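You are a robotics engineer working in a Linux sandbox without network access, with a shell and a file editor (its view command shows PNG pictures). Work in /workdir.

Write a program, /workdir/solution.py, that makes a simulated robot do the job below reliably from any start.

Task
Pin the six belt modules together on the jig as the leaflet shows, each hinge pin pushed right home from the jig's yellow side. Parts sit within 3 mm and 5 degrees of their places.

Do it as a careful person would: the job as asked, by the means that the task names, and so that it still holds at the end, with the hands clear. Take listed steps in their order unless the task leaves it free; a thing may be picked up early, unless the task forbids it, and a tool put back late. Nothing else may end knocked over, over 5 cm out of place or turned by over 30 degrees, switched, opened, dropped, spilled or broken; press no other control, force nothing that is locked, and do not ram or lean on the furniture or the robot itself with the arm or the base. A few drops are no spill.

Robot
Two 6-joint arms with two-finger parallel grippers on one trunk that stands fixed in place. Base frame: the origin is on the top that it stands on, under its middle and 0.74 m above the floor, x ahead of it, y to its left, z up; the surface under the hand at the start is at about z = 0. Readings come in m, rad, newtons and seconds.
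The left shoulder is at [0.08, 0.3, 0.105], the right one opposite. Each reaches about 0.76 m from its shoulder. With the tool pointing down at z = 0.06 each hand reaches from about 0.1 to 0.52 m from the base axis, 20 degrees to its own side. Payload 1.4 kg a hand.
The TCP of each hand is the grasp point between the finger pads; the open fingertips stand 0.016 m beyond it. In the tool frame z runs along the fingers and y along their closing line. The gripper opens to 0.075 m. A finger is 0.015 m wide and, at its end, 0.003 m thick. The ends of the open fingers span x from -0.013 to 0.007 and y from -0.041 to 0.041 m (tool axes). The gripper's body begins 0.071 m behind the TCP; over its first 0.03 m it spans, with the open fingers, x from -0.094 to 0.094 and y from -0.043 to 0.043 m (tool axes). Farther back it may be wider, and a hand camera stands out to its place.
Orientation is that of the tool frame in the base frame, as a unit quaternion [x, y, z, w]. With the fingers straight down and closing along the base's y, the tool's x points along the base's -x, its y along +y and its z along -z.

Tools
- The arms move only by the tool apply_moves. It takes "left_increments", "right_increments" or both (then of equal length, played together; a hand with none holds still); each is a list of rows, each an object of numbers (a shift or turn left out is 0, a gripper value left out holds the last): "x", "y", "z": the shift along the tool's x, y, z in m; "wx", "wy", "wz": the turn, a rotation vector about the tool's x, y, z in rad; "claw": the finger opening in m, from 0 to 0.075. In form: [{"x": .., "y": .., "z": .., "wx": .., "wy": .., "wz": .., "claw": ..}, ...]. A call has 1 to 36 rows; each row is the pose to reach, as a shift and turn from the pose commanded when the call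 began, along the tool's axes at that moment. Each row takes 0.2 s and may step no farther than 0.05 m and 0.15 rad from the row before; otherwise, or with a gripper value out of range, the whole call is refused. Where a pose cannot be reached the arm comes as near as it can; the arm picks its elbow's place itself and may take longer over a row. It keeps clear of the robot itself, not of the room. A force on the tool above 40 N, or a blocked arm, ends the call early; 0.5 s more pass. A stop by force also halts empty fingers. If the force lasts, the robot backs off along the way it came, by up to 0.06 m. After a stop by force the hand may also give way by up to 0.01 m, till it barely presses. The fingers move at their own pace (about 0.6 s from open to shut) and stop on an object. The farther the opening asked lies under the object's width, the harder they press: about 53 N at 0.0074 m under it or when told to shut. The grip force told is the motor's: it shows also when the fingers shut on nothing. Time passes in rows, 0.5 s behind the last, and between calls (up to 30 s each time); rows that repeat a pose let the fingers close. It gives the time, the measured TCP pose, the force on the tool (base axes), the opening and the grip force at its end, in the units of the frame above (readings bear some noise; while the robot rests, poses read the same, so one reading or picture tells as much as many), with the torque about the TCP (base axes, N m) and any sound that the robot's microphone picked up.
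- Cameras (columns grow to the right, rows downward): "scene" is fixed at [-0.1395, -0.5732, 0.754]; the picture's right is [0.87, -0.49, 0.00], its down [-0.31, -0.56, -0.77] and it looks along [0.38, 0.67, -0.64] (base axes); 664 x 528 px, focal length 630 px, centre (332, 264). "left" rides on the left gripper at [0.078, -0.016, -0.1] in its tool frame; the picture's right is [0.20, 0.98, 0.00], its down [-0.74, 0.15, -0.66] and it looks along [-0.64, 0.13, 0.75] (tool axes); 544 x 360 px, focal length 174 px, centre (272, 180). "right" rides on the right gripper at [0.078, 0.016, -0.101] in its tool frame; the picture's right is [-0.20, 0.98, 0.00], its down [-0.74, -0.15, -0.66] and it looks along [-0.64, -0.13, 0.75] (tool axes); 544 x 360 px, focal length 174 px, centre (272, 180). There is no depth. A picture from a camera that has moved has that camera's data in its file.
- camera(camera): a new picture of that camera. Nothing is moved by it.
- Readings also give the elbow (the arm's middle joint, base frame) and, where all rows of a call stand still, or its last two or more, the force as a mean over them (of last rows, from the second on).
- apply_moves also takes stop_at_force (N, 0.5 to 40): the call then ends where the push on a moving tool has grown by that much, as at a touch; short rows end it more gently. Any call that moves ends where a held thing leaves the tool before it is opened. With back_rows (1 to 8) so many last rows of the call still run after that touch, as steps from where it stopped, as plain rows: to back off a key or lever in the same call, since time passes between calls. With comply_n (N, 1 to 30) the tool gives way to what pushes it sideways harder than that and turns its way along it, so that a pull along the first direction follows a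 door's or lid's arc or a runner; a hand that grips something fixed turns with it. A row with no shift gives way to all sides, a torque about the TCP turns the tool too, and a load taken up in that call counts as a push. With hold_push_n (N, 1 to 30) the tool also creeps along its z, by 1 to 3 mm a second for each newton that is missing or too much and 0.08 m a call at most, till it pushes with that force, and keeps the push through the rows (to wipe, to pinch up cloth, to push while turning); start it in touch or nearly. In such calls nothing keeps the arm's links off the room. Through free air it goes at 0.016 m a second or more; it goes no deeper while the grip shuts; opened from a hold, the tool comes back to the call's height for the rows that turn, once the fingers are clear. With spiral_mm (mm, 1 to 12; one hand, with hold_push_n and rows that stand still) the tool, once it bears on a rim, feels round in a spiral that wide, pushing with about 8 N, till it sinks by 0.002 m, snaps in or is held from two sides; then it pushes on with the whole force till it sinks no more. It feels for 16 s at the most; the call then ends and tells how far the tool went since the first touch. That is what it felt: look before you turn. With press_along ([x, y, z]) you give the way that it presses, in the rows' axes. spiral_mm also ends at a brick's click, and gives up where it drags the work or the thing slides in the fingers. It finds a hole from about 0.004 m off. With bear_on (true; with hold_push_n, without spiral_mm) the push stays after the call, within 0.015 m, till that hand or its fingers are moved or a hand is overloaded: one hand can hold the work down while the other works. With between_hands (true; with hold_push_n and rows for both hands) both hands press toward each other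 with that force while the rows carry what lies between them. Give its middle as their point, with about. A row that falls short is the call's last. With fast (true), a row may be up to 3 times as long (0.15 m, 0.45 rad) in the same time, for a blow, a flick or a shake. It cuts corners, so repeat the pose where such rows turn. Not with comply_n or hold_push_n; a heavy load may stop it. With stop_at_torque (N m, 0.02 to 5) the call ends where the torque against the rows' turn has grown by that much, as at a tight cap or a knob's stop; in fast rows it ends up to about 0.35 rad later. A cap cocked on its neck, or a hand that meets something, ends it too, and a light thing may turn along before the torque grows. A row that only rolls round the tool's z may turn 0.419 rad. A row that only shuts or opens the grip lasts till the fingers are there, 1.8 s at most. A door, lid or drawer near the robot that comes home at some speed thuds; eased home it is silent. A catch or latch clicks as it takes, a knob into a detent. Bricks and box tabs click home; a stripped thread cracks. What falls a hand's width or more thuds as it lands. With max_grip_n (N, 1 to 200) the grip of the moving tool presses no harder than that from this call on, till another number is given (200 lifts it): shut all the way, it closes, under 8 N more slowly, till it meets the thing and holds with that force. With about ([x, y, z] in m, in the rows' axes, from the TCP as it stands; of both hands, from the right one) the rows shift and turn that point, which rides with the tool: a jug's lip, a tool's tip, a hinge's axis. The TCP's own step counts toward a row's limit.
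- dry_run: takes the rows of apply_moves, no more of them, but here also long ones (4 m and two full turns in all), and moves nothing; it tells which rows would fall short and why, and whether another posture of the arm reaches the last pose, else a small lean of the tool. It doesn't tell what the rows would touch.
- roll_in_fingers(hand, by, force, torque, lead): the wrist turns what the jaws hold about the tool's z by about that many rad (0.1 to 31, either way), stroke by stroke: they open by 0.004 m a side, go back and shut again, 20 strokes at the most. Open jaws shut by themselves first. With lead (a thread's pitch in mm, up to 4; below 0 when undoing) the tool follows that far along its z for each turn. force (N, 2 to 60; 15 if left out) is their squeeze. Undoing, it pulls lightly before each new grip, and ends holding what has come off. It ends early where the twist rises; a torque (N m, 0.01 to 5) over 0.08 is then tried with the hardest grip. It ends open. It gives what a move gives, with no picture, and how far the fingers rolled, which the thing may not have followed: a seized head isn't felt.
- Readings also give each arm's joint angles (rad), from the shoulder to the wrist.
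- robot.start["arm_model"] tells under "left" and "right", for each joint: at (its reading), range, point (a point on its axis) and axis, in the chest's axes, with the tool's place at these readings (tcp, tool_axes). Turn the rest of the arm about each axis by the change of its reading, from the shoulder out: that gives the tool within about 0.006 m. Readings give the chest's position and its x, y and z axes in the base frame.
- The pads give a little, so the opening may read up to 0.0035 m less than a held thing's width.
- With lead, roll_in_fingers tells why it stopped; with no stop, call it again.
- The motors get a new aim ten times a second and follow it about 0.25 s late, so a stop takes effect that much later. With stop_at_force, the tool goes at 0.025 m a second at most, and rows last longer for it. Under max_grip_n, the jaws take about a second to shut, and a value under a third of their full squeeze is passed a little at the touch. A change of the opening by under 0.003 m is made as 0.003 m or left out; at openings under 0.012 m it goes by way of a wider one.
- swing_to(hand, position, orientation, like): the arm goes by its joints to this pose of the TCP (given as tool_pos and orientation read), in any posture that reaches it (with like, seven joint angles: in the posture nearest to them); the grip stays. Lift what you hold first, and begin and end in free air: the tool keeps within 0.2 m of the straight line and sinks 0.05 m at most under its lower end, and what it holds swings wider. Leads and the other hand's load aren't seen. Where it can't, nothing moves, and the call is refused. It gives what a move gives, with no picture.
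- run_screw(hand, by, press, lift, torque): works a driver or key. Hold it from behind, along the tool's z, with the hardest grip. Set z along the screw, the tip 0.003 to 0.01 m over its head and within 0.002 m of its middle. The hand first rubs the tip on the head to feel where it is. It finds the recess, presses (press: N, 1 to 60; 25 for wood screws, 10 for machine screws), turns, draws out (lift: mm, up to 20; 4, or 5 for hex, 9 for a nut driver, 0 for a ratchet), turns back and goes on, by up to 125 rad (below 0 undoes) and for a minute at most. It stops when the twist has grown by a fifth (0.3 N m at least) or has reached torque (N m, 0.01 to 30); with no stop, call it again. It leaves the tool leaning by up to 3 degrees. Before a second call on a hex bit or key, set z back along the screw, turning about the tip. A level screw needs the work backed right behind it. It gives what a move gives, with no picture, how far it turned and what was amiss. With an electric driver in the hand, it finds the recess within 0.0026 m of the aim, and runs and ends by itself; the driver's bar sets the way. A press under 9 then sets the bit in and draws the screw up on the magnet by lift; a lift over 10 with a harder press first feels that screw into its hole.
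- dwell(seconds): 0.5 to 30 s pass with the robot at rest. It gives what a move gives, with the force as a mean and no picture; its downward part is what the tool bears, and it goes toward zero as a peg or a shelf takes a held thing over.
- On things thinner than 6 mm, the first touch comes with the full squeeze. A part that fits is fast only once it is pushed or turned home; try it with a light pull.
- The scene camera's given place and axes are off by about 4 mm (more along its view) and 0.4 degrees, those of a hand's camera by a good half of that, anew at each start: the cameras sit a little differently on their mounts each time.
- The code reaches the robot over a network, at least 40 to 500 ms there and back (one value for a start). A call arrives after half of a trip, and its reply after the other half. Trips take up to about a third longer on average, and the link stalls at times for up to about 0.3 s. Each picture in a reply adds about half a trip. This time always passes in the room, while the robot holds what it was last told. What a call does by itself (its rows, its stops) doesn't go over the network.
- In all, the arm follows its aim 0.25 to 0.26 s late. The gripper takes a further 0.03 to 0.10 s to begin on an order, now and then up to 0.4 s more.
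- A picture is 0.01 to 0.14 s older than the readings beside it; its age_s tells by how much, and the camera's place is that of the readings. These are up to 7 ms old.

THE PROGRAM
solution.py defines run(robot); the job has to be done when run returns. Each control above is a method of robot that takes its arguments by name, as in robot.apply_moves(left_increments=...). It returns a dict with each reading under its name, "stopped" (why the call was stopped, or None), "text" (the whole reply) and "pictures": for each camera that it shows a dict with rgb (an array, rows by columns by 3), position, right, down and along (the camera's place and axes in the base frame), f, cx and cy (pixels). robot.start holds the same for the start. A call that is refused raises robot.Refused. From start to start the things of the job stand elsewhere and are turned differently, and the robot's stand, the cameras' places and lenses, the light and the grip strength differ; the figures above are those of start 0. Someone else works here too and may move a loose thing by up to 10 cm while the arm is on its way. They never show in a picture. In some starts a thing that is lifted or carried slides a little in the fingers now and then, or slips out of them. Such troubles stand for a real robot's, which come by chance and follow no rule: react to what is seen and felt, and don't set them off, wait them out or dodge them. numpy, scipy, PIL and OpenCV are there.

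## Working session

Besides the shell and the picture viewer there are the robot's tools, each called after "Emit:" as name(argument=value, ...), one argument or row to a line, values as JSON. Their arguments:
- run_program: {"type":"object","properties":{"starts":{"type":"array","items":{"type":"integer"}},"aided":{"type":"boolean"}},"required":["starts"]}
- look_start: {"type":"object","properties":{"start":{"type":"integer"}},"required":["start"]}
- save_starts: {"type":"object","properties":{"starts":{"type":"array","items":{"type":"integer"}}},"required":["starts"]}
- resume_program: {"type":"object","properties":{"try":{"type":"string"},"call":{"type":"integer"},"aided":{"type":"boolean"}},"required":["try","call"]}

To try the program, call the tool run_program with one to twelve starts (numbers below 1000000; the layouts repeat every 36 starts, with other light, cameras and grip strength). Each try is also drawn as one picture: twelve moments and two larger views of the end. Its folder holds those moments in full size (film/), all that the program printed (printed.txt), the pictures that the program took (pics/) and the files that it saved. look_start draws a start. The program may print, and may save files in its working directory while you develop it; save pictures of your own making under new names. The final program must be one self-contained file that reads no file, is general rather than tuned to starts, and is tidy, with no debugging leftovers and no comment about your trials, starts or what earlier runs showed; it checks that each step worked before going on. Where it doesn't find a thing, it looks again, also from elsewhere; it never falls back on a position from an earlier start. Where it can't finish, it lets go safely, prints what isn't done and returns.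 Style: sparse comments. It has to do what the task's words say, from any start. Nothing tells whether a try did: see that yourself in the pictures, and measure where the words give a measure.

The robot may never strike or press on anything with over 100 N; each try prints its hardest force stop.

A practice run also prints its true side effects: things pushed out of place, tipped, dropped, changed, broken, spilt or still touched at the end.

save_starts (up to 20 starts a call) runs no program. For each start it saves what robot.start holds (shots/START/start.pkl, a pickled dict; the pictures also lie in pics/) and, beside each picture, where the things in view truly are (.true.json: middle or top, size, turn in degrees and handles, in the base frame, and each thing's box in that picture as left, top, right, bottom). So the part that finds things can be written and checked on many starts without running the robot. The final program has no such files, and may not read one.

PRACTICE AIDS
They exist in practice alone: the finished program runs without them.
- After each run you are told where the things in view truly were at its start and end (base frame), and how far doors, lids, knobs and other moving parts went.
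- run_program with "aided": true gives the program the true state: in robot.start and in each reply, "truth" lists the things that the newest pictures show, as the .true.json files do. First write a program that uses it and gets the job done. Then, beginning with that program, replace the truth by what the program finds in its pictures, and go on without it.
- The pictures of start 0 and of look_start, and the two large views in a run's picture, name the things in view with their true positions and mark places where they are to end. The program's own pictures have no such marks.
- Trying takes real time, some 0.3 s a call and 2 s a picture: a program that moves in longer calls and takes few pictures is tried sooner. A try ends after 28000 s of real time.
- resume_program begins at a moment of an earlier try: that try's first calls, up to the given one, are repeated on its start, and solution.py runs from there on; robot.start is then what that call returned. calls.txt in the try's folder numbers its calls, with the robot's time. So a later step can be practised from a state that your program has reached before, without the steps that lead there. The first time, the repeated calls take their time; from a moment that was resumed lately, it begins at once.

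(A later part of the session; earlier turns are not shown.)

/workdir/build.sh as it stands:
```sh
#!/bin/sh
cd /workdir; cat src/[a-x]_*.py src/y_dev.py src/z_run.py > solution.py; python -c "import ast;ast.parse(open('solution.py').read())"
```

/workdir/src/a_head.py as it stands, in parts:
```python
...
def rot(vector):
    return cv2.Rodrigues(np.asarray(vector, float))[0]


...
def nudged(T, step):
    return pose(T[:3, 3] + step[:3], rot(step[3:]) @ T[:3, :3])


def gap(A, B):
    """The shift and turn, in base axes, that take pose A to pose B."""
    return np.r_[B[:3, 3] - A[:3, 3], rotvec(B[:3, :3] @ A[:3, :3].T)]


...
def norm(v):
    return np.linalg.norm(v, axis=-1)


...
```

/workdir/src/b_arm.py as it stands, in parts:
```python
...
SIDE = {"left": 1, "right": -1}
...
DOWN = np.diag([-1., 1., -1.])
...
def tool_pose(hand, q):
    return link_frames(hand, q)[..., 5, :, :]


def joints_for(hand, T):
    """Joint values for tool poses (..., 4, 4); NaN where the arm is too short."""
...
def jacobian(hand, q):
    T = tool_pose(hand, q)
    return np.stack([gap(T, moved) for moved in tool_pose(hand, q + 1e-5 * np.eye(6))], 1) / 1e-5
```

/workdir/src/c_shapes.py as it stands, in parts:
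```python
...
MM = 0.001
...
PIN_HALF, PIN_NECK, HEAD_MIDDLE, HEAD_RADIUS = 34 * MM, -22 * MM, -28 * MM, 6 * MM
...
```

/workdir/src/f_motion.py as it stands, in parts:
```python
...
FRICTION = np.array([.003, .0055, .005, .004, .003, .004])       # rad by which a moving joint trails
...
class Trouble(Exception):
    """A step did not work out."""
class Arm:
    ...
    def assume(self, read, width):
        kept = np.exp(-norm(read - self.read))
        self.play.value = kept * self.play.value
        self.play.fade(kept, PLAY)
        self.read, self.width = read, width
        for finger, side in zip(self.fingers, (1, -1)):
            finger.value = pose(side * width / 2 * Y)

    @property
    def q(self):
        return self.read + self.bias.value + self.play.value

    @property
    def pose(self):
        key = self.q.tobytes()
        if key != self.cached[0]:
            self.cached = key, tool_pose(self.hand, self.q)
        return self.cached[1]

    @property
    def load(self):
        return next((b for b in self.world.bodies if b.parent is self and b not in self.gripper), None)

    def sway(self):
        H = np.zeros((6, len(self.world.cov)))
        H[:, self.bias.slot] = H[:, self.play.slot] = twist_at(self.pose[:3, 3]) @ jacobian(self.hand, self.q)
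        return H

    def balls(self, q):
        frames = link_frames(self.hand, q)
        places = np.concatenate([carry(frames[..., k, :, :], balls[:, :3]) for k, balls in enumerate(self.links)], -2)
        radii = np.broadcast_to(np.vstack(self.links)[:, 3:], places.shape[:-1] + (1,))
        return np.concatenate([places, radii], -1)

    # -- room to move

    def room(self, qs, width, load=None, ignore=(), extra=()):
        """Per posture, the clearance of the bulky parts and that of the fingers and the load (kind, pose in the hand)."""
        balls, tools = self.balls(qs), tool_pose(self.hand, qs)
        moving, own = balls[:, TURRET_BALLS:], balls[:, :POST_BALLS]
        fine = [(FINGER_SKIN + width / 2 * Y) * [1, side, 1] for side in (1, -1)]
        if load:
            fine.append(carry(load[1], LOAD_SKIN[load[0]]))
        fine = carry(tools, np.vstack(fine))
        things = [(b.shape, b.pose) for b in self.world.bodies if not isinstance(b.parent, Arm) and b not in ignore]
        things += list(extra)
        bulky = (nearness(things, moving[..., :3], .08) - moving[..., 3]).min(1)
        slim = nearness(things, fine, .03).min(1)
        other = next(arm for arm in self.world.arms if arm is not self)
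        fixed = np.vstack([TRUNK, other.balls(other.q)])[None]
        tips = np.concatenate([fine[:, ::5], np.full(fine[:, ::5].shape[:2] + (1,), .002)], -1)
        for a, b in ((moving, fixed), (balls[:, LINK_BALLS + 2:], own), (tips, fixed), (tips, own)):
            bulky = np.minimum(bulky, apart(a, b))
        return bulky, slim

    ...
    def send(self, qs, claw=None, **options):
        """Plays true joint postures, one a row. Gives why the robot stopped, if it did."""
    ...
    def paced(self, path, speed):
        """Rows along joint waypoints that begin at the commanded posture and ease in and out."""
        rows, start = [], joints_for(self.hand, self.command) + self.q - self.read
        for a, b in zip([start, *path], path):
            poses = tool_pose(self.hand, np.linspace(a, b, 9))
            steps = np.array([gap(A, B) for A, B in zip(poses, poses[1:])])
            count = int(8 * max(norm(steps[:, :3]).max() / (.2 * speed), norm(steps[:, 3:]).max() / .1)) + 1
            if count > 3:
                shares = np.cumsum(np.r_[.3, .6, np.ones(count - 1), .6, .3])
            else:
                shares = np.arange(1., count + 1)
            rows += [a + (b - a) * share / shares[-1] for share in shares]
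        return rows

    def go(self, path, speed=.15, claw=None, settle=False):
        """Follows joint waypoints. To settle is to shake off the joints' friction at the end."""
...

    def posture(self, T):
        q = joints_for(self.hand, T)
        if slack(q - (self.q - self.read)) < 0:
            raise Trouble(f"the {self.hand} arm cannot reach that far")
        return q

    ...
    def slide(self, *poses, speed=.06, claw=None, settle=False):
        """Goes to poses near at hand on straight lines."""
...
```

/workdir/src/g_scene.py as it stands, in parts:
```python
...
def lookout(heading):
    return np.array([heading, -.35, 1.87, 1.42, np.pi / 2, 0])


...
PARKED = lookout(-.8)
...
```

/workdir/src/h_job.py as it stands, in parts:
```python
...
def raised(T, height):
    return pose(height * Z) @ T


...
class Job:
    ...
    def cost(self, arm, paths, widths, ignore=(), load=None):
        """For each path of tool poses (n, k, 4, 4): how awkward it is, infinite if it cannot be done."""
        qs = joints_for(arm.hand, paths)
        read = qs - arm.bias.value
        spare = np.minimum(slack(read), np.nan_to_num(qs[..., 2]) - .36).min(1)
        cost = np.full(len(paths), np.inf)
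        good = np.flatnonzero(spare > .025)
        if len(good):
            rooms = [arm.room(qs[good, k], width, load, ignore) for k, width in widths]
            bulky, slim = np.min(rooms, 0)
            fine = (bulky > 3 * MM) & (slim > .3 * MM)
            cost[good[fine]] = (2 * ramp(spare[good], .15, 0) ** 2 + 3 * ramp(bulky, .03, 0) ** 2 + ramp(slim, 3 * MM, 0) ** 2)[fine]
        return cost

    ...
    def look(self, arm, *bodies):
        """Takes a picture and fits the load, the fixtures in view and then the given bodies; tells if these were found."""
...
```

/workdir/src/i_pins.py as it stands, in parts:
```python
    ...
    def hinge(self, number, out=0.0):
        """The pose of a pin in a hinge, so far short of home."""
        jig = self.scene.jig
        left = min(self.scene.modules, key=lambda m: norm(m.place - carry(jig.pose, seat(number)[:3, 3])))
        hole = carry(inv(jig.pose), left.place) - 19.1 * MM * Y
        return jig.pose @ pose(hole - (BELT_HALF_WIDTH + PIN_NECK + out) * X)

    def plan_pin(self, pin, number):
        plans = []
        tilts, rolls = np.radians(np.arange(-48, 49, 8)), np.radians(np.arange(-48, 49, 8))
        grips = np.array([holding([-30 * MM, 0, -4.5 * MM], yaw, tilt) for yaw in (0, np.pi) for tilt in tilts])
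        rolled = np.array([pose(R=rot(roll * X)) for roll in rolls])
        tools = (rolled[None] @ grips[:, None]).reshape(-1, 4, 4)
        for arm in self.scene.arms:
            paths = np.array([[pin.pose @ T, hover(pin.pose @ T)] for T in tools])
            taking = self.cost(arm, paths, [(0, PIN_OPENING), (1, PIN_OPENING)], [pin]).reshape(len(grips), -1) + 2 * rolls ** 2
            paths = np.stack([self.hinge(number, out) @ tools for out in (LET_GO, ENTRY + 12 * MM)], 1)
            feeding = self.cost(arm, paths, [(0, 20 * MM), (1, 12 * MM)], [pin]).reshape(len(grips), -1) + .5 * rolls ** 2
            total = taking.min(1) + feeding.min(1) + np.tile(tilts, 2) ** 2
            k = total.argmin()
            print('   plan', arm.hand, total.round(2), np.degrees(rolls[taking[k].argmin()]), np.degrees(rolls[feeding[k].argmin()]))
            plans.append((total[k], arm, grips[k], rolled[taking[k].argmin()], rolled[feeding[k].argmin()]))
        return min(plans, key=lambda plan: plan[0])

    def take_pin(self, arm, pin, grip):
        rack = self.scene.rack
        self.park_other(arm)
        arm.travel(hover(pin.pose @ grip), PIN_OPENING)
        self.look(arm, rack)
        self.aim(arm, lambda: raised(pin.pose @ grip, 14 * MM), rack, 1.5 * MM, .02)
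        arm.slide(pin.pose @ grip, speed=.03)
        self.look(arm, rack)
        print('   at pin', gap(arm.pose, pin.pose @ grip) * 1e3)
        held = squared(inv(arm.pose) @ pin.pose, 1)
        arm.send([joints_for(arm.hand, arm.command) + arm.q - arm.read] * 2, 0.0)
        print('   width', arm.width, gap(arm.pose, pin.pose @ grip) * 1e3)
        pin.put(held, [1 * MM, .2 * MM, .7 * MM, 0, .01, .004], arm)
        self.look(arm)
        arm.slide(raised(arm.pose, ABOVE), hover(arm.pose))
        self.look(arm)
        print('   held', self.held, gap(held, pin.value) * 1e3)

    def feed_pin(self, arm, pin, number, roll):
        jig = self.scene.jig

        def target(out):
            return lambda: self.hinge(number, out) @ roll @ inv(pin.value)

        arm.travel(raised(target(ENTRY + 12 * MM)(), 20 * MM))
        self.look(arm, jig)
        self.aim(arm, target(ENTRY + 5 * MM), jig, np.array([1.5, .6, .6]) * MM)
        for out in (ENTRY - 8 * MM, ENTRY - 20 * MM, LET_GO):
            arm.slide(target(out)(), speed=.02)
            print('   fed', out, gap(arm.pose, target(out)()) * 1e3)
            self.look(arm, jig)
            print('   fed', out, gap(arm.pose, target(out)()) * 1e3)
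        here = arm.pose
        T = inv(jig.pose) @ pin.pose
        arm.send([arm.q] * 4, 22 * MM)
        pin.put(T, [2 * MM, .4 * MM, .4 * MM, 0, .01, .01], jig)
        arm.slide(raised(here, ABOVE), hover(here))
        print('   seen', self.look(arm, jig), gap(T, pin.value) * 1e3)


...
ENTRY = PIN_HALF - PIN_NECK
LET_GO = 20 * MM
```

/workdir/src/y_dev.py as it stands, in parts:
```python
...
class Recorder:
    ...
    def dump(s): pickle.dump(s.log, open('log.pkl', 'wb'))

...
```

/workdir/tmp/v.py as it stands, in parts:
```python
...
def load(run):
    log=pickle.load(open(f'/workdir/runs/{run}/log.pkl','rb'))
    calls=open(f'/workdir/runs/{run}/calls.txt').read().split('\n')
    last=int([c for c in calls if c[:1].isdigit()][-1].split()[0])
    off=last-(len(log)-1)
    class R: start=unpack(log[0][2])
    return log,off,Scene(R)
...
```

```bash
cd /workdir && cat > tmp/j2.py <<'EOF'
exec(open('/workdir/tmp/lib.py').read())
def rd(r,h):
    read=np.delete(np.array(r[h+'_joint angles']),2)
    miss = r[h + "_tool_pos"] - tool_pose(h, read)[:3, 3]; J = jacobian(h, read)[:3]
    return read + J.T @ np.linalg.solve(J @ J.T + .002 * np.eye(3), miss)
cmd={}
for run in sys.argv[1:]:
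    log=pickle.load(open(f'/workdir/runs/{run}/log.pkl','rb'))
    if not cmd: cmd={h:tool_pose(h,rd(log[0][2],h)) for h in SIDE}; prev={h:rd(log[0][2],h) for h in SIDE}
    for i,(name,k,r) in enumerate(log):
        if name=='apply_moves':
            h='left' if 'left_increments' in k else 'right'
            rows=k[h+'_increments']; P=[cmd[h]@pose([x['x'],x['y'],x['z']],rot([x['wx'],x['wy'],x['wz']])) for x in rows]
            q=joints_for(h,np.array(P)); read=rd(r,h)
            dith=len(q)>11 and abs(q[-2]-q[-1]).max()>.004 and abs(q[-3]-q[-1]).max()<.009
            print(i,h[0],len(rows),'D' if dith else ' ','reach %.2f'%norm(P[-1][:2,3]-[.06,.3*SIDE[h]]),'moved',np.sign((read-prev[h]).round(2)).astype(int),'cmd-read',(q[-1]-read)*1e3)
            cmd[h]=P[-1]; prev[h]=read
EOF
OMP_NUM_THREADS=1 python tmp/j2.py 009_start13 010_start13 | cut -c1-110
```

```text
1 l 12   reach 0.17 moved [ 0 -1  1  1  0 -1] cmd-read [ 2.9 -8.   7.  -1.7  1.4  1. ]
2 r 12   reach 0.18 moved [ 0 -1  1 -1  0 -1] cmd-read [ 2.6 -7.3  8.5 -3.1  0.5  1.3]
3 l 17   reach 0.18 moved [ 1  0  0 -1  0  0] cmd-read [10.6 -5.5  2.9  1.7  3.2  3.2]
5 l 12   reach 0.18 moved [-1  0  1  0  0  1] cmd-read [-5.  -2.3 -3.9  0.1 -1.3 -2.2]
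7 l 12   reach 0.18 moved [-1 -1  0  0  0  0] cmd-read [-3.5  3.5 -3.1  0.2 -2.7  1.9]
9 l 12   reach 0.18 moved [-1  1 -1  0  0  0] cmd-read [-8.2 -2.4  6.7  0.8 -2.  -3.1]
11 r 17   reach 0.18 moved [ 1 -1  0  0  0  0] cmd-read [ 3.   4.7 -1.1  0.8 -0.2  3. ]
13 r 12   reach 0.18 moved [-1  1  0  1  0  1] cmd-read [-9.1 -2.7  3.8 -4.6 -5.1 -5. ]
15 r 12   reach 0.18 moved [-1  0  1  0  0  0] cmd-read [-5.1  1.9 -1.6 -0.1 -3.1 -0. ]
17 r 12   reach 0.18 moved [-1  0  0  0  0  0] cmd-read [-3.1  6.6 -3.  -1.  -2.1 -0. ]
20 l 28   reach 0.21 moved [ 1  1  1 -1 -1 -1] cmd-read [ 1.   3.8 -0.  -2.8 -1.9 -7. ]
21 l 9   reach 0.22 moved [ 1  1  1 -1  0 -1] cmd-read [ 5.2  4.  -3.1  0.7 -0.2 -1.8]
23 l 16 D reach 0.22 moved [ 1  1  1 -1  0  0] cmd-read [-0.3  1.6 -0.2 -1.4 -0.1  2. ]
25 l 3   reach 0.22 moved [ 0  1  1 -1  0  0] cmd-read [-0.1  3.2  6.9 -9.1 -0.1  3.6]
26 l 2   reach 0.22 moved [0 0 0 0 0 0] cmd-read [-0.9  3.4  5.1 -5.2 -0.3  1.6]
27 l 7   reach 0.22 moved [-1 -1 -1  1  0  0] cmd-read [ 5.  -3.2 -8.   4.7 -0.1  4.6]
29 l 11   reach 0.33 moved [ 0  1 -1  1  0  1] cmd-read [ 3.4  1.5 -2.4  3.   3.8  7.9]
31 l 16 D reach 0.32 moved [ 0  1  1 -1  1  0] cmd-read [ 2.5 -1.  -2.3  3.2  1.3  1.7]
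33 l 10   reach 0.32 moved [ 0  1  1 -1  0  1] cmd-read [ -0.1   0.3  11.1 -11.4   2.7   0.8]
35 l 4   reach 0.33 moved [0 0 0 0 0 0] cmd-read [-0.5 -0.5  0.2 -1.6  0.   0.9]
36 l 7   reach 0.32 moved [ 0 -1 -1  1  0  0] cmd-read [ 4.8 -4.2 -8.5  6.7 -0.3  3.8]
38 l 29   reach 0.24 moved [-1 -1  1 -1  0  1] cmd-read [-5.7 -7.9  8.2 -7.5 -2.1  0.6]
40 l 16 D reach 0.24 moved [-1  1  1 -1  1 -1] cmd-read [-6.4  3.1 -1.7 -0.  -3.7 -6.4]
42 l 3   reach 0.24 moved [-1  1  1 -1  0 -1] cmd-read [ 1.9  5.6  2.  -3.9 -0.2 -1.5]
43 l 2   reach 0.24 moved [1 0 0 0 0 0] cmd-read [-3.1  5.8  1.1 -5.1 -2.1 -5.6]
44 l 7   reach 0.24 moved [ 0 -1 -1  1  0  0] cmd-read [-5.4 -9.6 -0.5  2.  -1.9 -2.7]
46 l 29   reach 0.36 moved [ 1  1 -1  1  0 -1] cmd-read [ 2.   3.  -4.3  2.5  1.7 -4.3]
48 l 16 D reach 0.35 moved [ 0  0  1 -1 -1  0] cmd-read [-2.  -2.9  3.2 -0.9  0.5 -2.8]
50 l 13 D reach 0.35 moved [ 0  0  0  1  0 -1] cmd-read [ 0.2 -6.6  6.9 -5.5  2.1  2.2]
52 l 9   reach 0.35 moved [ 0  0  1 -1  0  0] cmd-read [-0.1  2.1  8.2 -5.4  1.5  0.1]
54 l 4   reach 0.36 moved [0 0 0 0 0 0] cmd-read [ 0.1 -2.5 -0.1 -1.9  1.4 -0.1]
55 l 7   reach 0.35 moved [ 0 -1 -1  1  0  0] cmd-read [ 1.7 -0.7 -2.8  4.7  1.2  3.3]
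57 l 11   reach 0.33 moved [-1 -1  1 -1 -1  1] cmd-read [-1.8 -5.9  4.6 -2.8 -3.9  7.6]
59 l 16 D reach 0.33 moved [ 0  1  1 -1  0  1] cmd-read [-1.4 -4.3  4.  -3.3  0.2  1.3]
61 l 3   reach 0.33 moved [ 0  1  1 -1  0  0] cmd-read [-0.9  0.6  7.6 -6.5 -3.8 -3.5]
62 l 2   reach 0.33 moved [0 0 1 0 0 0] cmd-read [-0.3  0.4  2.  -1.9 -2.1  0.5]
63 l 7   reach 0.33 moved [-1 -1 -1  1  0  0] cmd-read [-2.8 -9.  -1.7  1.  -0.8 -5.1]
65 l 12   reach 0.38 moved [ 1  1 -1  1 -1 -1] cmd-read [ 6.5 -1.7  1.5 -0.7  1.   2.1]
67 l 16 D reach 0.39 moved [ 1  1  1 -1  0  1] cmd-read [-2.1 -4.7  2.7 -4.5  1.  -1.4]
69 l 13 D reach 0.39 moved [0 0 0 0 0 0] cmd-read [ 0.8 -6.1  3.9 -2.5  1.4  1.5]
71 l 13 D reach 0.39 moved [0 0 0 0 0 0] cmd-read [-2.  -5.5  2.8  0.1  1.7 -2.8]
73 l 10   reach 0.39 moved [ 0  1  1 -1  0  0] cmd-read [ -1.7  -0.3  10.4 -10.5   1.2  -3.3]
75 l 4   reach 0.39 moved [0 0 0 0 0 0] cmd-read [-0.9 -4.9  5.  -5.2  1.3 -0.7]
76 l 7   reach 0.38 moved [-1 -1 -1  1  0  0] cmd-read [ -3.9 -12.2   7.4  -7.2   1.   -4.9]
78 l 26   reach 0.32 moved [-1 -1  1 -1 -1 -1] cmd-read [-6.9  6.1 -2.   1.3 -1.  -0.2]
80 l 16 D reach 0.32 moved [ 0  1  1 -1  1  0] cmd-read [-1.4 -0.2  1.6 -4.4  0.2 -1.4]
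82 l 3   reach 0.32 moved [ 0  1  1 -1  0  0] cmd-read [-0.4  7.   2.4 -1.5 -0.3  2. ]
83 l 2   reach 0.32 moved [0 1 0 0 0 0] cmd-read [ 0.1  1.7  5.4 -6.4 -0.5  0.2]
84 l 7   reach 0.32 moved [-1 -1 -1  1  0 -1] cmd-read [-2.7 -6.8 -7.6  7.4 -3.7 -6.8]
86 l 26   reach 0.41 moved [ 1  1 -1  1  1  1] cmd-read [ 3.2  1.2 -0.6  3.6  1.6  6.6]
88 l 16 D reach 0.42 moved [ 1  1  1 -1 -1  1] cmd-read [-1.  -3.8  1.8 -3.2  0.  -1.2]
90 l 13 D reach 0.42 moved [ 0  0 -1  0  0  0] cmd-read [-0.9 -2.8  6.9 -6.3 -0.6 -0.9]
92 l 13 D reach 0.42 moved [0 0 1 0 0 0] cmd-read [-0.6 -6.1  1.9 -3.3  0.6 -3.1]
94 l 13 D reach 0.42 moved [0 0 0 0 0 0] cmd-read [-2.  -3.7  1.7 -1.3 -2.1 -1.9]
96 l 9   reach 0.42 moved [ 0  0  1 -1 -1  0] cmd-read [ -0.8  -0.8  11.  -11.3   0.9  -1.6]
98 l 4   reach 0.42 moved [0 0 0 0 0 0] cmd-read [-1.1 -4.3  7.3 -6.3 -0.4 -1.7]
99 l 7   reach 0.41 moved [ 0 -1 -1  1  0  0] cmd-read [-5.5 -7.4  2.3 -0.  -1.7 -7.3]
101 l 25   reach 0.25 moved [-1 -1  1 -1  1  1] cmd-read [-7.3 -2.   3.9 -5.8  3.6  1.3]
103 l 16 D reach 0.26 moved [-1  1  1 -1  0 -1] cmd-read [-2.5 -1.2  0.9 -1.9 -0.9 -2.5]
105 l 3   reach 0.26 moved [ 0  1  1 -1  0  0] cmd-read [ 0.8  2.   4.6 -4.3 -1.3  2.6]
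106 l 2   reach 0.26 moved [0 0 0 0 0 0] cmd-read [-0.8  2.3  4.4 -4.7  0.5  0.7]
107 l 7   reach 0.25 moved [ 1 -1 -1  1  0  1] cmd-read [ 2.4 -6.3 -1.9 -3.7  5.6  1.9]
109 l 29   reach 0.44 moved [ 1  1 -1  1 -1 -1] cmd-read [ 2.5 -1.6  2.6  2.1 -6.4 -7.4]
111 l 16 D reach 0.45 moved [ 1  1  1 -1  0  1] cmd-read [ 1.6 -5.5  7.7 -6.5 -1.6 -1. ]
113 l 10   reach 0.45 moved [ 0  0  1 -1  0  0] cmd-read [-2.   1.6  8.9 -7.1 -0.5  0.2]
115 l 4   reach 0.45 moved [0 0 0 0 0 0] cmd-read [-0.9 -4.5  5.6 -6.6 -1.  -2.2]
116 l 7   reach 0.44 moved [-1 -1 -1  1  0 -1] cmd-read [ -5.1 -15.3  10.8  -6.4  -4.5  -7.5]
1 l 24   reach 0.57 moved [ 1  1 -1 -1  0 -1] cmd-read [ 2.   1.8  5.9 -9.8 -0.3 -9.3]
3 l 16 D reach 0.58 moved [ 1  1  0 -1  0  1] cmd-read [ 0.3 -5.4 10.2 -7.5 -1.8 -0. ]
5 l 4   reach 0.58 moved [ 0  0  1 -1  0  0] cmd-read [ -3.6   0.   21.5 -16.4  -3.   -0.5]
7 l 2   reach 0.58 moved [0 0 0 1 0 0] cmd-read [ -2.7  -0.9  21.7 -22.7  -2.6  -4.4]
9 l 7   reach 0.57 moved [-1 -1 -1  1  0 -1] cmd-read [ -2.7 -16.3   3.8  -3.9  -1.5  -2.7]
```

```bash
cd /workdir && cp src/z_run.py tmp/z_pin.py && cat > src/z_run.py <<'EOF'

def drive(arm, goal, rows=2):
    aimed = joints_for(arm.hand, arm.command) + arm.q - arm.read
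    lead, move = aimed - arm.q, goal - arm.q
    way = np.sign(move)
    new = np.where(abs(move) < .0006, aimed, goal + way * np.maximum(lead * way, FRICTION * .9))
    arm.send([aimed + (new - aimed) * min((k + 1) / (rows - 1), 1) for k in range(rows)])

def run(robot):
    robot = Recorder(robot); job = Job(robot); sc = job.scene
    rng = np.random.default_rng(0)
    try:
        arm = sc.arms[1]
        arm.go([arm.q - [0, .15, 0, 0, 0, 0], lookout(arm.q[0])])
        for p in ([.2, -.05, .16], [.25, -.3, .16], [.2, -.75, .16]):
            T = pose(p, DOWN)
            arm.go([joints_for('right', T)], settle=True)
            print('at', p, gap(arm.pose, T) * 1e3)
            for k in range(5):
                G = nudged(T, rng.normal(size=6) * [.002, .002, .002, .004, .004, .004]); out = []
                for i in range(4):
                    drive(arm, arm.posture(G)); out.append(gap(arm.pose, G) * 1e3)
                print(*[o[:3] for o in out], out[-1][3:], (arm.posture(G) - arm.q) * 1e3)
            for k in range(8):
                G = pose([.004, 0, 0]) @ G
                drive(arm, arm.posture(G), 3); print('  step', gap(arm.pose, G) * 1e3, (arm.posture(G) - arm.q) * 1e3, 'lead', (joints_for(arm.hand, arm.command) - arm.read) * 1e3)
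    finally: robot.dump()
EOF
./build.sh
```

```text
(no output)
```

Emit:
run_program(
  starts=[13],
  aided=true,
)

```text
start 13: the program crashed; ended at 91 s after 59 calls; force stops 0; side effects: none; picture: runs/011_start13/film.png
truly, at the start (base frame, m): belt module middle [0.21, 0.149, 0.008], turned 53.0 degrees; flight module middle [0.304, 0.207, 0.022], turned 25.0 degrees; belt module middle [0.333, 0.11, 0.008], turned 117.0 degrees; belt module middle [0.164, 0.304, 0.008], turned 149.0 degrees; flight module middle [0.273, 0.398, 0.022], turned 51.0 degrees; belt module middle [0.376, 0.368, 0.008], turned -30.0 degrees; hinge pin middle [0.267, -0.253, 0.021], turned -90.0 degrees; hinge pin middle [0.267, -0.298, 0.021], turned -90.0 degrees; hinge pin middle [0.267, -0.339, 0.021], turned -90.0 degrees; hinge pin middle [0.267, -0.384, 0.021], turned -90.0 degrees; hinge pin middle [0.267, -0.425, 0.021], turned -90.0 degrees; leaflet middle [0.518, -0.022, 0.133], turned -86.0 degrees
truly, at the end (base frame, m): belt module middle [0.21, 0.149, 0.008], turned 53.0 degrees; flight module middle [0.304, 0.207, 0.022], turned 25.0 degrees; belt module middle [0.333, 0.11, 0.008], turned 117.0 degrees; belt module middle [0.164, 0.304, 0.008], turned 149.0 degrees; flight module middle [0.273, 0.398, 0.022], turned 51.0 degrees; belt module middle [0.376, 0.368, 0.008], turned -30.0 degrees; hinge pin middle [0.267, -0.253, 0.021], turned -90.0 degrees; hinge pin middle [0.267, -0.298, 0.021], turned -90.0 degrees; hinge pin middle [0.267, -0.339, 0.021], turned -90.0 degrees; hinge pin middle [0.267, -0.384, 0.021], turned -90.0 degrees; hinge pin middle [0.267, -0.425, 0.021], turned -90.0 degrees; leaflet middle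 [0.518, -0.022, 0.133], turned -86.0 degrees
0.7  3.  -1.1 -1.7] [-1.1 -0.2 -2.7  1.7 -3.   0.5] lead [ 4.   4.8 -7.2 -1.9  2.  -3.1]
  step [-0.7  0.7 -0.6 -1.8  3.6  0.5] [4.1 0.3 2.9 0.4 1.8 3.6] lead [ 1.4  5.3 -4.3 -1.4 -0.9 -0. ]
  step [ 0.3  0.2  0.1 -2.3 -2.7  1.1] [ 2.5 -1.1  0.3 -1.9  2.3  1.4] lead [ 5.2  4.2 -4.2 -5.5  5.   5. ]
  step [ 0.1  0.2  0.6  0.5 -1.5 -1.1] [ 0.3 -0.6 -1.9  1.  -0.5  1.4] lead [ 5.5  4.4 -6.4 -4.5  4.5  6.4]
  step [-0.6  0.2 -0.1  1.5 -0.1 -1.1] [-0.5 -2.4  2.8 -0.5 -1.5  0.6] lead [ 4.8  2.6 -3.7 -4.9  3.5  7. ]
  step [-0.4 -0.8  0.3 -1.9  0.5 -0.5] [-2.  -0.9 -0.1  1.5  1.9 -1.5] lead [ 3.2  4.1 -4.6 -3.5 -0.8  5.5]
  step [ 0.3  0.9 -0.1 -2.4 -0.2  1.9] [ 5.3  1.  -0.4 -0.8  2.4  3.3] lead [ 2.6  5.9 -5.   2.8  5.1 -0.3]
  r = _umath_linalg.det(a, signature=signature)
Traceback (most recent call last):
  File "solution.py", line 1351, in run
    arm.go([joints_for('right', T)], settle=True)
    ~~~~~~^^^^^^^^^^^^^^^^^^^^^^^^^^^^^^^^^^^^^^^
  File "solution.py", line 829, in go
    rows = self.paced(path, speed)
  File "solution.py", line 818, in paced
    steps = np.array([gap(A, B) for A, B in zip(poses, poses[1:])])
                      ~~~^^^^^^
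  File "solution.py", line 42, in gap
    return np.r_[B[:3, 3] - A[:3, 3], rotvec(B[:3, :3] @ A[:3, :3].T)]
                                      ~~~~~~^^^^^^^^^^^^^^^^^^^^^^^^^
  File "solution.py", line 18, in rotvec
    return Rotation.from_matrix(matrix).as_rotvec()
           ~~~~~~~~~~~~~~~~~~~~^^^^^^^^
  File "scipy/spatial/transform/_rotation.pyx", line 1159, in scipy.spatial.transform._rotation.Rotation.from_matrix
numpy.linalg.LinAlgError: SVD did not converge
```

```bash
cd /workdir && head -28 runs/011_start13/printed.txt
```

```text
at [0.2, -0.05, 0.16] [ 0.3 -0.6  0.1  3.3 -0.2 -2.3]
[0.  0.2 1.3] [-0.1  0.9 -0.9] [-0.   0.  -0.2] [-0.3  0.  -0.3] [-3.1 -4.3  6.3] [ 4.1  0.2  0.2 -0.6  5.3 -2.2]
[ 0.  -0.7  0.8] [-0.7  0.4 -0. ] [ 0.   0.2 -0.7] [-0.3  0.7 -0.2] [2.1 3.3 3.6] [ 0.3  2.1 -1.  -0.8 -3.9 -3.3]
[-0.  -0.3 -0.4] [1.3 0.3 0.6] [-0.1  0.8  0.5] [-0.7  0.3  0. ] [ 1.  -4.3  1.5] [ 4.2 -3.6  3.4 -3.1  2.9  2.6]
[-0.1  0.7  0. ] [-0.2 -0.5 -0.2] [1.  0.3 1. ] [0.1 0.7 0.5] [-0.7 -1.   4.9] [ 2.   3.4 -6.3  2.9  1.2 -2.8]
[-0.7 -0.1 -0.8] [0.  0.2 0.2] [0.1 0.2 0.2] [ 0.3 -0.3 -0.5] [-2.3  0.1  1.1] [-0.6  1.4  0.3  0.2  1.3 -1.7]
  step [-0.4  0.8  0.4  6.9 -0.7  5.1] [ 1.  -3.1  1.9 -4.7 -3.6 -4.1] lead [-1.7  4.7 -5.   1.2  1.6 -7.7]
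  step [-0.3  1.   0.5 -1.4 -1.6  0.2] [ 3.8  2.9 -5.8  3.1  2.1  3.6] lead [  1.1   7.9 -10.8  -0.5  -0.6  -4. ]
  step [-1.5  0.2 -1.5 -3.2  0.7  3.1] [ 5.  -0.7  7.  -3.3  1.4  2. ] lead [ 2.3  7.1 -3.8  0.3  4.1 -2.1]
  step [-1.1  0.3  0.3  0.3 -1.1  2.5] [ 3.8 -2.2  1.2  0.1  0.6  1.3] lead [ 1.1  4.9 -3.3 -3.5  4.8 -2.3]
  step [-0.3  1.5  0.  -1.2  0.1  1.4] [ 4.1  4.9 -6.   2.1  0.7  2.7] lead [  1.4   9.9 -10.5   5.7   5.4  -0.9]
  step [-1.6 -0.5 -0.6  3.3  1.2  0.2] [ 1.2 -7.8 12.1 -6.1 -3.   1.1] lead [-1.5  2.1  1.6 -0.4  2.4 -2.5]
  step [-1.4 -0.1 -0.2 -4.   1.7  5.3] [ 4.1  0.6  0.3  3.3  1.3 -1.1] lead [ 1.4  5.5 -4.2 -0.3 -1.4 -4.7]
  step [-0.9  1.2 -0.3  1.5 -1.9 -1.2] [ 4.5 -1.4  2.5 -3.5  0.5  5.7] lead [ 1.8  4.2 -2.   0.1  3.2  1. ]
at [0.25, -0.3, 0.16] [ 0.6  0.6 -0.2 -1.2 -0.3  1.5]
[-0.5  0.2  0.5] [-0.   0.3 -0.6] [ 1.3 -0.   0.6] [ 0.4 -0.4  1.1] [-3.  -8.  -8.8] [-1.4 -5.1 -1.4 -1.5  2.9  7.4]
[ 0.1  0.1 -0.6] [ 0.2  0.4 -0.5] [-0.  -0.2  0.3] [ 0.1 -0.1  0.1] [ 2.4  1.2 -0.8] [-2.1  1.4 -1.3  1.  -2.4 -1.3]
[0.3 0.7 0. ] [ 0.2 -0.1  0.7] [-1.   1.  -0.8] [-0.  -0.2  0. ] [ 1.  -4.8  2.8] [-1.1 -4.3  2.7 -3.3 -0.9 -3.9]
[0.8 0.3 0.4] [ 0.4 -0.5 -0.1] [-1.5  1.2  0.7] [-0.4  0.4 -0.4] [-2.9  3.9  4.4] [4.7 1.8 0.7 1.5 2.9 0.3]
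[0.7 0.1 0.7] [-0.5 -0.4  0.5] [ 0.4  0.3 -0.2] [-0.6 -0.1 -0. ] [-2.3  1.8 -2.9] [ 0.6 -0.6  1.   1.4  2.3  3.5]
  step [-0.8  0.1  0.2 -0.3  0.1  7.1] [ 1.8 -2.7  1.7  1.1  0.2 -5.2] lead [ 5.1  2.2 -2.8 -2.5  5.2  1.9]
  step [ 0.1  0.3  0.7  3.  -1.1 -1.7] [-1.1 -0.2 -2.7  1.7 -3.   0.5] lead [ 4.   4.8 -7.2 -1.9  2.  -3.1]
  step [-0.7  0.7 -0.6 -1.8  3.6  0.5] [4.1 0.3 2.9 0.4 1.8 3.6] lead [ 1.4  5.3 -4.3 -1.4 -0.9 -0. ]
  step [ 0.3  0.2  0.1 -2.3 -2.7  1.1] [ 2.5 -1.1  0.3 -1.9  2.3  1.4] lead [ 5.2  4.2 -4.2 -5.5  5.   5. ]
  step [ 0.1  0.2  0.6  0.5 -1.5 -1.1] [ 0.3 -0.6 -1.9  1.  -0.5  1.4] lead [ 5.5  4.4 -6.4 -4.5  4.5  6.4]
  step [-0.6  0.2 -0.1  1.5 -0.1 -1.1] [-0.5 -2.4  2.8 -0.5 -1.5  0.6] lead [ 4.8  2.6 -3.7 -4.9  3.5  7. ]
  step [-0.4 -0.8  0.3 -1.9  0.5 -0.5] [-2.  -0.9 -0.1  1.5  1.9 -1.5] lead [ 3.2  4.1 -4.6 -3.5 -0.8  5.5]
  step [ 0.3  0.9 -0.1 -2.4 -0.2  1.9] [ 5.3  1.  -0.4 -0.8  2.4  3.3] lead [ 2.6  5.9 -5.   2.8  5.1 -0.3]
```

```bash
cd /workdir && cat > src/z_run.py <<'EOF'

def run(robot):
    robot = Recorder(robot); job = Job(robot); sc = job.scene
    try:
        arm = sc.arms[1]
        arm.go([arm.q - [0, .15, 0, 0, 0, 0], lookout(arm.q[0])])
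        T = pose([.2, -.1, .16], DOWN)
        arm.go([joints_for('right', T)], settle=True)
        q0 = joints_for('right', arm.command); r0 = arm.read
        for j, n in ((0, 24), (2, 24)):
            for k in range(n):
                q0 = q0 + np.eye(6)[j] * .001
                arm.send([q0] * 2)
                print(j, k + 1, (arm.read - r0) * 1e3)
            r0 = arm.read
    finally: robot.dump()
EOF
./build.sh
```

```text
(no output)
```

Emit:
run_program(
  starts=[13],
  aided=true,
)

```text
start 13: the program ran to its end; ended at 70 s after 50 calls; force stops 0; side effects: none; picture: runs/012_start13/film.png
truly, at the start (base frame, m): belt module middle [0.21, 0.149, 0.008], turned 53.0 degrees; flight module middle [0.304, 0.207, 0.022], turned 25.0 degrees; belt module middle [0.333, 0.11, 0.008], turned 117.0 degrees; belt module middle [0.164, 0.304, 0.008], turned 149.0 degrees; flight module middle [0.273, 0.398, 0.022], turned 51.0 degrees; belt module middle [0.376, 0.368, 0.008], turned -30.0 degrees; hinge pin middle [0.267, -0.253, 0.021], turned -90.0 degrees; hinge pin middle [0.267, -0.298, 0.021], turned -90.0 degrees; hinge pin middle [0.267, -0.339, 0.021], turned -90.0 degrees; hinge pin middle [0.267, -0.384, 0.021], turned -90.0 degrees; hinge pin middle [0.267, -0.425, 0.021], turned -90.0 degrees; leaflet middle [0.518, -0.022, 0.133], turned -86.0 degrees
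truly, at the end (base frame, m): belt module middle [0.21, 0.149, 0.008], turned 53.0 degrees; flight module middle [0.304, 0.207, 0.022], turned 25.0 degrees; belt module middle [0.333, 0.11, 0.008], turned 117.0 degrees; belt module middle [0.164, 0.304, 0.008], turned 149.0 degrees; flight module middle [0.273, 0.398, 0.022], turned 51.0 degrees; belt module middle [0.376, 0.368, 0.008], turned -30.0 degrees; hinge pin middle [0.267, -0.253, 0.021], turned -90.0 degrees; hinge pin middle [0.267, -0.298, 0.021], turned -90.0 degrees; hinge pin middle [0.267, -0.339, 0.021], turned -90.0 degrees; hinge pin middle [0.267, -0.384, 0.021], turned -90.0 degrees; hinge pin middle [0.267, -0.425, 0.021], turned -90.0 degrees; leaflet middle [0.518, -0.022, 0.133], turned -86.0 degrees
0 1 [-0.3  0.1 -0.1 -0.2 -0.8 -0. ]
0 2 [ 0.3  0.1  0.  -0.1 -1.2  0.1]
0 3 [ 0.3  0.1  0.  -0.1 -1.2  0.1]
0 4 [ 1.9  0.2 -0.1 -0.3 -0.9  1. ]
0 5 [ 2.5  0.4  0.1 -0.3 -1.3  1.1]
0 6 [ 3.1  0.4  0.  -0.4 -0.4  0.9]
0 7 [ 3.9  0.6 -0.4  1.1 -1.   1.1]
0 8 [ 3.9  0.4 -0.5  1.2 -1.   1.1]
0 9 [ 5.3  0.3 -0.3  1.4 -1.3  0.1]
0 10 [ 7.   0.2 -0.3  1.5 -1.   0.1]
0 11 [ 7.   0.2 -0.3  1.5 -1.   0.1]
0 12 [ 7.   0.2 -0.3  1.5 -1.   0.1]
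0 13 [ 8.9  0.4 -0.1  1.5 -0.9  0.1]
0 14 [ 8.9  0.7  0.1  1.4 -0.9  0.1]
0 15 [ 8.9  0.7  0.1  1.4 -0.9  0.1]
0 16 [ 8.9  0.7  0.1  1.4 -0.9  0.1]
0 17 [ 9.1  0.6  0.2  1.6 -1.   0.1]
0 18 [13.2  1.1 -0.   0.9 -0.5 -1.9]
0 19 [12.5  1.1  0.1  0.9 -1.3 -3.8]
0 20 [15.   0.4 -0.3  3.3 -0.3 -4. ]
0 21 [15.8 -0.2  0.2  2.4 -0.8 -2.1]
0 22 [15.8 -0.2  0.2  2.4 -0.8 -2.1]
0 23 [15.8 -0.2  0.2  2.4 -0.8 -2.1]
0 24 [17.9  0.6  0.8  2.  -1.5 -1.9]
2 1 [ 1.6 -1.3  2.1 -0.6  0.3  2. ]
2 2 [ 1.6 -2.   1.9 -0.1  0.3  2. ]
2 3 [ 1.6 -2.   1.9 -0.1  0.3  2. ]
2 4 [ 0.9 -2.1  3.4  0.5  0.8  1.8]
2 5 [ 0.7 -2.   3.3  0.3  0.9  1.8]
2 6 [ 0.5 -3.8 10.3 -2.   1.1  1.8]
2 7 [ 0.5 -3.8 10.3 -2.   1.1  1.8]
2 8 [ 0.2 -6.8 10.2 -2.  -0.1  2. ]
2 9 [-0.  -8.2 17.  -2.8  0.   0.1]
2 10 [ 0.1 -8.2 16.8 -4.1 -0.1  0.2]
2 11 [ 0.3 -8.1 16.6 -4.3 -0.2  0.2]
2 12 [ 0.1 -8.2 16.8 -4.1 -0.1  0.2]
2 13 [ 0.1 -8.2 16.8 -4.1 -0.1  0.2]
2 14 [ 0.4 -9.4 18.8 -4.7 -0.2  0.3]
2 15 [-0.3 -5.7 19.1 -2.3  0.2 -0. ]
2 16 [-0.1 -5.3 19.1 -2.6  0.1  0.1]
2 17 [-0.1 -5.3 19.1 -2.6  0.1  0.1]
2 18 [ 0.  -5.6 19.1 -2.3 -0.   0.1]
2 19 [ 0.1 -5.4 19.2 -2.4 -0.   0.1]
2 20 [-1.7 -6.2 21.4 -3.2  0.3  0.1]
2 21 [-1.9 -6.3 21.7 -3.8  0.5  0. ]
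2 22 [-0.3 -5.5 26.8 -4.8  0.3 -0.1]
2 23 [-0.3 -5.5 26.8 -4.8  0.3 -0.1]
2 24 [-0.4 -6.1 27.4 -5.3  0.2  0. ]
```

```bash
cd /workdir && cat runs/012_start13/printed.txt
```

```text
0 1 [-0.3  0.1 -0.1 -0.2 -0.8 -0. ]
0 2 [ 0.3  0.1  0.  -0.1 -1.2  0.1]
0 3 [ 0.3  0.1  0.  -0.1 -1.2  0.1]
0 4 [ 1.9  0.2 -0.1 -0.3 -0.9  1. ]
0 5 [ 2.5  0.4  0.1 -0.3 -1.3  1.1]
0 6 [ 3.1  0.4  0.  -0.4 -0.4  0.9]
0 7 [ 3.9  0.6 -0.4  1.1 -1.   1.1]
0 8 [ 3.9  0.4 -0.5  1.2 -1.   1.1]
0 9 [ 5.3  0.3 -0.3  1.4 -1.3  0.1]
0 10 [ 7.   0.2 -0.3  1.5 -1.   0.1]
0 11 [ 7.   0.2 -0.3  1.5 -1.   0.1]
0 12 [ 7.   0.2 -0.3  1.5 -1.   0.1]
0 13 [ 8.9  0.4 -0.1  1.5 -0.9  0.1]
0 14 [ 8.9  0.7  0.1  1.4 -0.9  0.1]
0 15 [ 8.9  0.7  0.1  1.4 -0.9  0.1]
0 16 [ 8.9  0.7  0.1  1.4 -0.9  0.1]
0 17 [ 9.1  0.6  0.2  1.6 -1.   0.1]
0 18 [13.2  1.1 -0.   0.9 -0.5 -1.9]
0 19 [12.5  1.1  0.1  0.9 -1.3 -3.8]
0 20 [15.   0.4 -0.3  3.3 -0.3 -4. ]
0 21 [15.8 -0.2  0.2  2.4 -0.8 -2.1]
0 22 [15.8 -0.2  0.2  2.4 -0.8 -2.1]
0 23 [15.8 -0.2  0.2  2.4 -0.8 -2.1]
0 24 [17.9  0.6  0.8  2.  -1.5 -1.9]
2 1 [ 1.6 -1.3  2.1 -0.6  0.3  2. ]
2 2 [ 1.6 -2.   1.9 -0.1  0.3  2. ]
2 3 [ 1.6 -2.   1.9 -0.1  0.3  2. ]
2 4 [ 0.9 -2.1  3.4  0.5  0.8  1.8]
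2 5 [ 0.7 -2.   3.3  0.3  0.9  1.8]
2 6 [ 0.5 -3.8 10.3 -2.   1.1  1.8]
2 7 [ 0.5 -3.8 10.3 -2.   1.1  1.8]
2 8 [ 0.2 -6.8 10.2 -2.  -0.1  2. ]
2 9 [-0.  -8.2 17.  -2.8  0.   0.1]
2 10 [ 0.1 -8.2 16.8 -4.1 -0.1  0.2]
2 11 [ 0.3 -8.1 16.6 -4.3 -0.2  0.2]
2 12 [ 0.1 -8.2 16.8 -4.1 -0.1  0.2]
2 13 [ 0.1 -8.2 16.8 -4.1 -0.1  0.2]
2 14 [ 0.4 -9.4 18.8 -4.7 -0.2  0.3]
2 15 [-0.3 -5.7 19.1 -2.3  0.2 -0. ]
2 16 [-0.1 -5.3 19.1 -2.6  0.1  0.1]
2 17 [-0.1 -5.3 19.1 -2.6  0.1  0.1]
2 18 [ 0.  -5.6 19.1 -2.3 -0.   0.1]
2 19 [ 0.1 -5.4 19.2 -2.4 -0.   0.1]
2 20 [-1.7 -6.2 21.4 -3.2  0.3  0.1]
2 21 [-1.9 -6.3 21.7 -3.8  0.5  0. ]
2 22 [-0.3 -5.5 26.8 -4.8  0.3 -0.1]
2 23 [-0.3 -5.5 26.8 -4.8  0.3 -0.1]
2 24 [-0.4 -6.1 27.4 -5.3  0.2  0. ]
```

```bash
cd /workdir && python - <<'EOF'
import re
p='src/f_motion.py'; s=open(p).read()
s=s.replace("def room(self, qs, width, load=None, ignore=(), extra=()):","def room(self, qs, width, load=None, ignore=(), extra=(), alone=False):")
s=s.replace("other.balls(other.q)])[None]","other.balls(PARKED if alone else other.q)])[None]")
s=s.replace('''    def posture(self, T):''','''    @property
    def aimed(self):
        return joints_for(self.hand, self.command) + self.q - self.read

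    def inch(self, T, rows=1):
        """A short move in which each joint's command leads it by what friction was seen to take."""
        start, goal = self.aimed, self.posture(T)
        way = np.sign(goal - self.q)
        end = np.where(abs(goal - self.q) < .001, start, goal + way * np.clip((start - self.q) * way, .9 * FRICTION, 4 * FRICTION))
        stopped = self.send([*np.linspace(start, end, rows + 1)[1:], end])
        if stopped:
            raise Trouble(f"the {self.hand} arm was stopped: {stopped}")

    def trim(self, T, tolerance):
        for _ in range(5):
            if (abs(gap(self.pose, T)[:3]) < tolerance).all():
                return True
            self.inch(T)
        return False

    def posture(self, T):''')
s=s.replace("rows, start = [], joints_for(self.hand, self.command) + self.q - self.read","rows, start = [], self.aimed")
open(p,'w').write(s)
p='src/h_job.py'; s=open(p).read()
s=s.replace("arm.room(qs[good, k], width, load, ignore)","arm.room(qs[good, k], width, load, ignore, alone=True)")
s=s.replace("[joints_for(arm.hand, arm.command) + arm.q - arm.read]","[arm.aimed]")
open(p,'w').write(s)
p='src/i_pins.py'; s=open(p).read()
s=s.replace("[joints_for(arm.hand, arm.command) + arm.q - arm.read]","[arm.aimed]")
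s=s.replace("paths = np.stack([self.hinge(number, out) @ tools for out in (LET_GO, ENTRY + 12 * MM)], 1)","paths = np.stack([raised(self.hinge(number, out), up) @ tools for out, up in ((LET_GO, 0), (ENTRY + 12 * MM, 0), (ENTRY + 12 * MM, 20 * MM))], 1)")
s=s.replace("        arm.slide(pin.pose @ grip, speed=.03)\n","        arm.slide(pin.pose @ grip, speed=.03)\n        arm.trim(pin.pose @ grip, .8 * MM)\n")
s=s.replace("""        for out in (ENTRY - 8 * MM, ENTRY - 20 * MM, LET_GO):
            arm.slide(target(out)(), speed=.02)
            print('   fed', out, gap(arm.pose, target(out)()) * 1e3)
            self.look(arm, jig)
            print('   fed', out, gap(arm.pose, target(out)()) * 1e3)
""","""        for k, out in enumerate(np.linspace(ENTRY + 1 * MM, LET_GO, 10)):
            arm.inch(target(out)())
            print('   fed', out, gap(pin.pose @ pose(PIN_HALF * X), self.hinge(number, out) @ roll @ pose(PIN_HALF * X)) * 1e3, (arm.aimed - arm.q) * 1e3)
            if k % 3 == 0:
                self.look(arm, jig)
                print('   fed', out, gap(pin.pose @ pose(PIN_HALF * X), self.hinge(number, out) @ roll @ pose(PIN_HALF * X)) * 1e3)
""")
s=s.replace("for arm in self.scene.arms:\n            paths","for arm in self.scene.arms[1:]:\n            paths")
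open(p,'w').write(s)
EOF
cp tmp/z_pin.py src/z_run.py; ./build.sh
```

```text
(no output)
```

Emit:
resume_program(
  try="009_start13",
  call=117,
)

```text
start 13: the program ran to its end; ended at 320 s after 33 calls; force stops 0; side effects: none; picture: runs/013_start13/film.png
truly, at the start (base frame, m): belt module middle [0.21, 0.149, 0.008], turned 53.0 degrees; flight module middle [0.304, 0.207, 0.022], turned 25.0 degrees; belt module middle [0.333, 0.11, 0.008], turned 117.0 degrees; belt module middle [0.164, 0.304, 0.008], turned 149.0 degrees; flight module middle [0.273, 0.398, 0.022], turned 51.0 degrees; belt module middle [0.376, 0.368, 0.008], turned -30.0 degrees; hinge pin middle [0.267, -0.253, 0.021], turned -90.0 degrees; hinge pin middle [0.267, -0.298, 0.021], turned -90.0 degrees; hinge pin middle [0.267, -0.339, 0.021], turned -90.0 degrees; hinge pin middle [0.267, -0.384, 0.021], turned -90.0 degrees; hinge pin middle [0.267, -0.425, 0.021], turned -90.0 degrees; leaflet middle [0.518, -0.022, 0.133], turned -86.0 degrees
truly, at the end (base frame, m): belt module middle [0.255, 0.045, 0.044], turned 90.0 degrees; flight module middle [0.255, -0.107, 0.058], turned -90.0 degrees; belt module middle [0.255, -0.031, 0.044], turned 91.0 degrees; belt module middle [0.164, 0.304, 0.008], turned 149.0 degrees; flight module middle [0.255, 0.007, 0.058], turned -90.0 degrees; belt module middle [0.255, -0.069, 0.044], turned -91.0 degrees; hinge pin middle [0.23, -0.05, 0.044], turned -90.0 degrees; hinge pin middle [0.267, -0.298, 0.021], turned -90.0 degrees; hinge pin middle [0.267, -0.339, 0.021], turned -90.0 degrees; hinge pin middle [0.267, -0.384, 0.021], turned -90.0 degrees; hinge pin middle [0.267, -0.425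, 0.021], turned -90.0 degrees; leaflet middle [0.518, -0.022, 0.133], turned -86.0 degrees
1 c0.95 n1022 [-0.4  0.3  0.5 -0.4 -0.7  0.2]
   held True [-0.2 -0.1 -0.1 -0.   0.   0.1]
CHECKPOINT held 129
      [131] 4 FAIL e0.31 c0.80 n75 
      [131] jig ok e0.87 c0.86 n1305 [-0.8  6.1  5.1  0.3  6.1 -1. ]
      [131] rack ok e0.73 c0.88 n857 [ 0.1  0.4 -0.7  0.6  0.   1.3]
      [133] 4 FAIL e0.41 c0.80 n75 
      [133] jig ok e0.89 c0.85 n1404 [-0.3  0.4 -0.3 -1.4  2.1  0.2]
      [133] rack ok e0.72 c0.90 n925 [-0.   0.3 -0.5  0.8 -0.5  0.8]
   miss [-0.4 -0.1 -0.2  2.4 -1.4  2.1]
   fed 0.057 [-0.  -0.  -0.   0.8  1.4 -2.3] [-3.6  4.9 -4.7 -3.5 -1.2 -2.3]
      [135] 4 FAIL e0.35 c0.78 n75 
      [135] jig ok e0.86 c0.85 n1445 [ 1.1  0.5  0.3 -0.5 -0.8 -0.8]
      [135] rack ok e0.68 c0.89 n954 [-0.1  0.2 -0.2  0.2 -0.4 -0.1]
   fed 0.057 [ 0.5 -0.4  0.3  0.9  0.2 -4.3]
   fed 0.05288888888888889 [ 0.5  1.3  0.4  0.6 -0.3 -2.8] [ -2.6   8.9 -11.2   5.3  -0.8   0.2]
   fed 0.04877777777777778 [-0.9 -0.5 -0.1 -0.6  0.8 -0.4] [-1.1  6.4 -8.5  5.7 -1.3 -1.6]
   fed 0.04466666666666667 [-0.1  0.3  0.3  1.4 -0.7 -2.1] [-1.7  5.5 -8.7  5.1 -1.3 -0.5]
      [139] 4 FAIL e0.39 c0.80 n66 
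      [139] jig ok e0.88 c0.87 n1738 [ 0.6 -0.  -0.1 -1.4  0.6 -0. ]
      [139] rack ok e0.71 c0.88 n997 [ 0.2  0.3 -0.6  0.9 -0.2  1. ]
   fed 0.04466666666666667 [-0.1 -0.1  0.2  1.1  0.3 -1.7]
   fed 0.04055555555555555 [-0.8  0.8  0.2 -1.2 -0.  -1.1] [  1.4   7.1 -11.7   7.4   0.1   1.6]
   fed 0.036444444444444446 [-0.7 -0.4 -0.8 -0.7  1.1  0.1] [-1.9  6.3 -7.9  5.3 -1.3 -3. ]
   fed 0.03233333333333333 [ 0.1 -0.2 -0.5 -0.7  0.4 -0.8] [-3.1  7.2 -7.2  5.1 -0.8 -3.2]
      [143] 4 FAIL e0.50 c0.76 n57 
      [143] jig ok e0.85 c0.85 n2075 [ 0.3 -0.1  0.2 -0.6  1.1 -0.6]
      [143] rack ok e0.73 c0.92 n1009 [-0.1  0.2 -0.2  0.2 -0.3  0.4]
   fed 0.03233333333333333 [ 0.  -0.2 -0.4 -0.4  1.5 -1.3]
   fed 0.02822222222222222 [-1.2 -0.3 -0.  -1.2  1.9 -0.9] [-0.9  5.5 -5.5  6.9 -0.8 -0.4]
   fed 0.02411111111111111 [-0.8 -0.4  0.4  2.5 -3.   1.5] [-0.8 -1.5  1.4  3.1  0.8 -3.2]
   fed 0.02 [-0.8 -0.9 -0.5 -0.9  1.7  3.1] [-2.9  2.6  0.  -4.1 -1.  -6.9]
      [147] 4 FAIL e0.54 c0.70 n47 
      [147] jig ok e0.85 c0.83 n2404 [-0.1 -0.7  0.8  0.3  1.9 -0.6]
      [147] rack ok e0.71 c0.94 n1019 [-0.3  0.1  0.1 -0.2 -0.7 -0.2]
   fed 0.02 [-0.8 -0.4 -0.4  0.2  2.6  2.6]
      [150] jig ok e0.82 c0.86 n2546 [-0.1  0.9  1.3 -0.8  0.3  1.2]
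      [150] rack ok e0.79 c0.91 n903 [ 0.3  0.2 -0.4  0.4  0.3  0.6]
   seen True [-0.4 -0.1 -0.  -0.  -0.1  1.6]
CHECKPOINT fed 150
```

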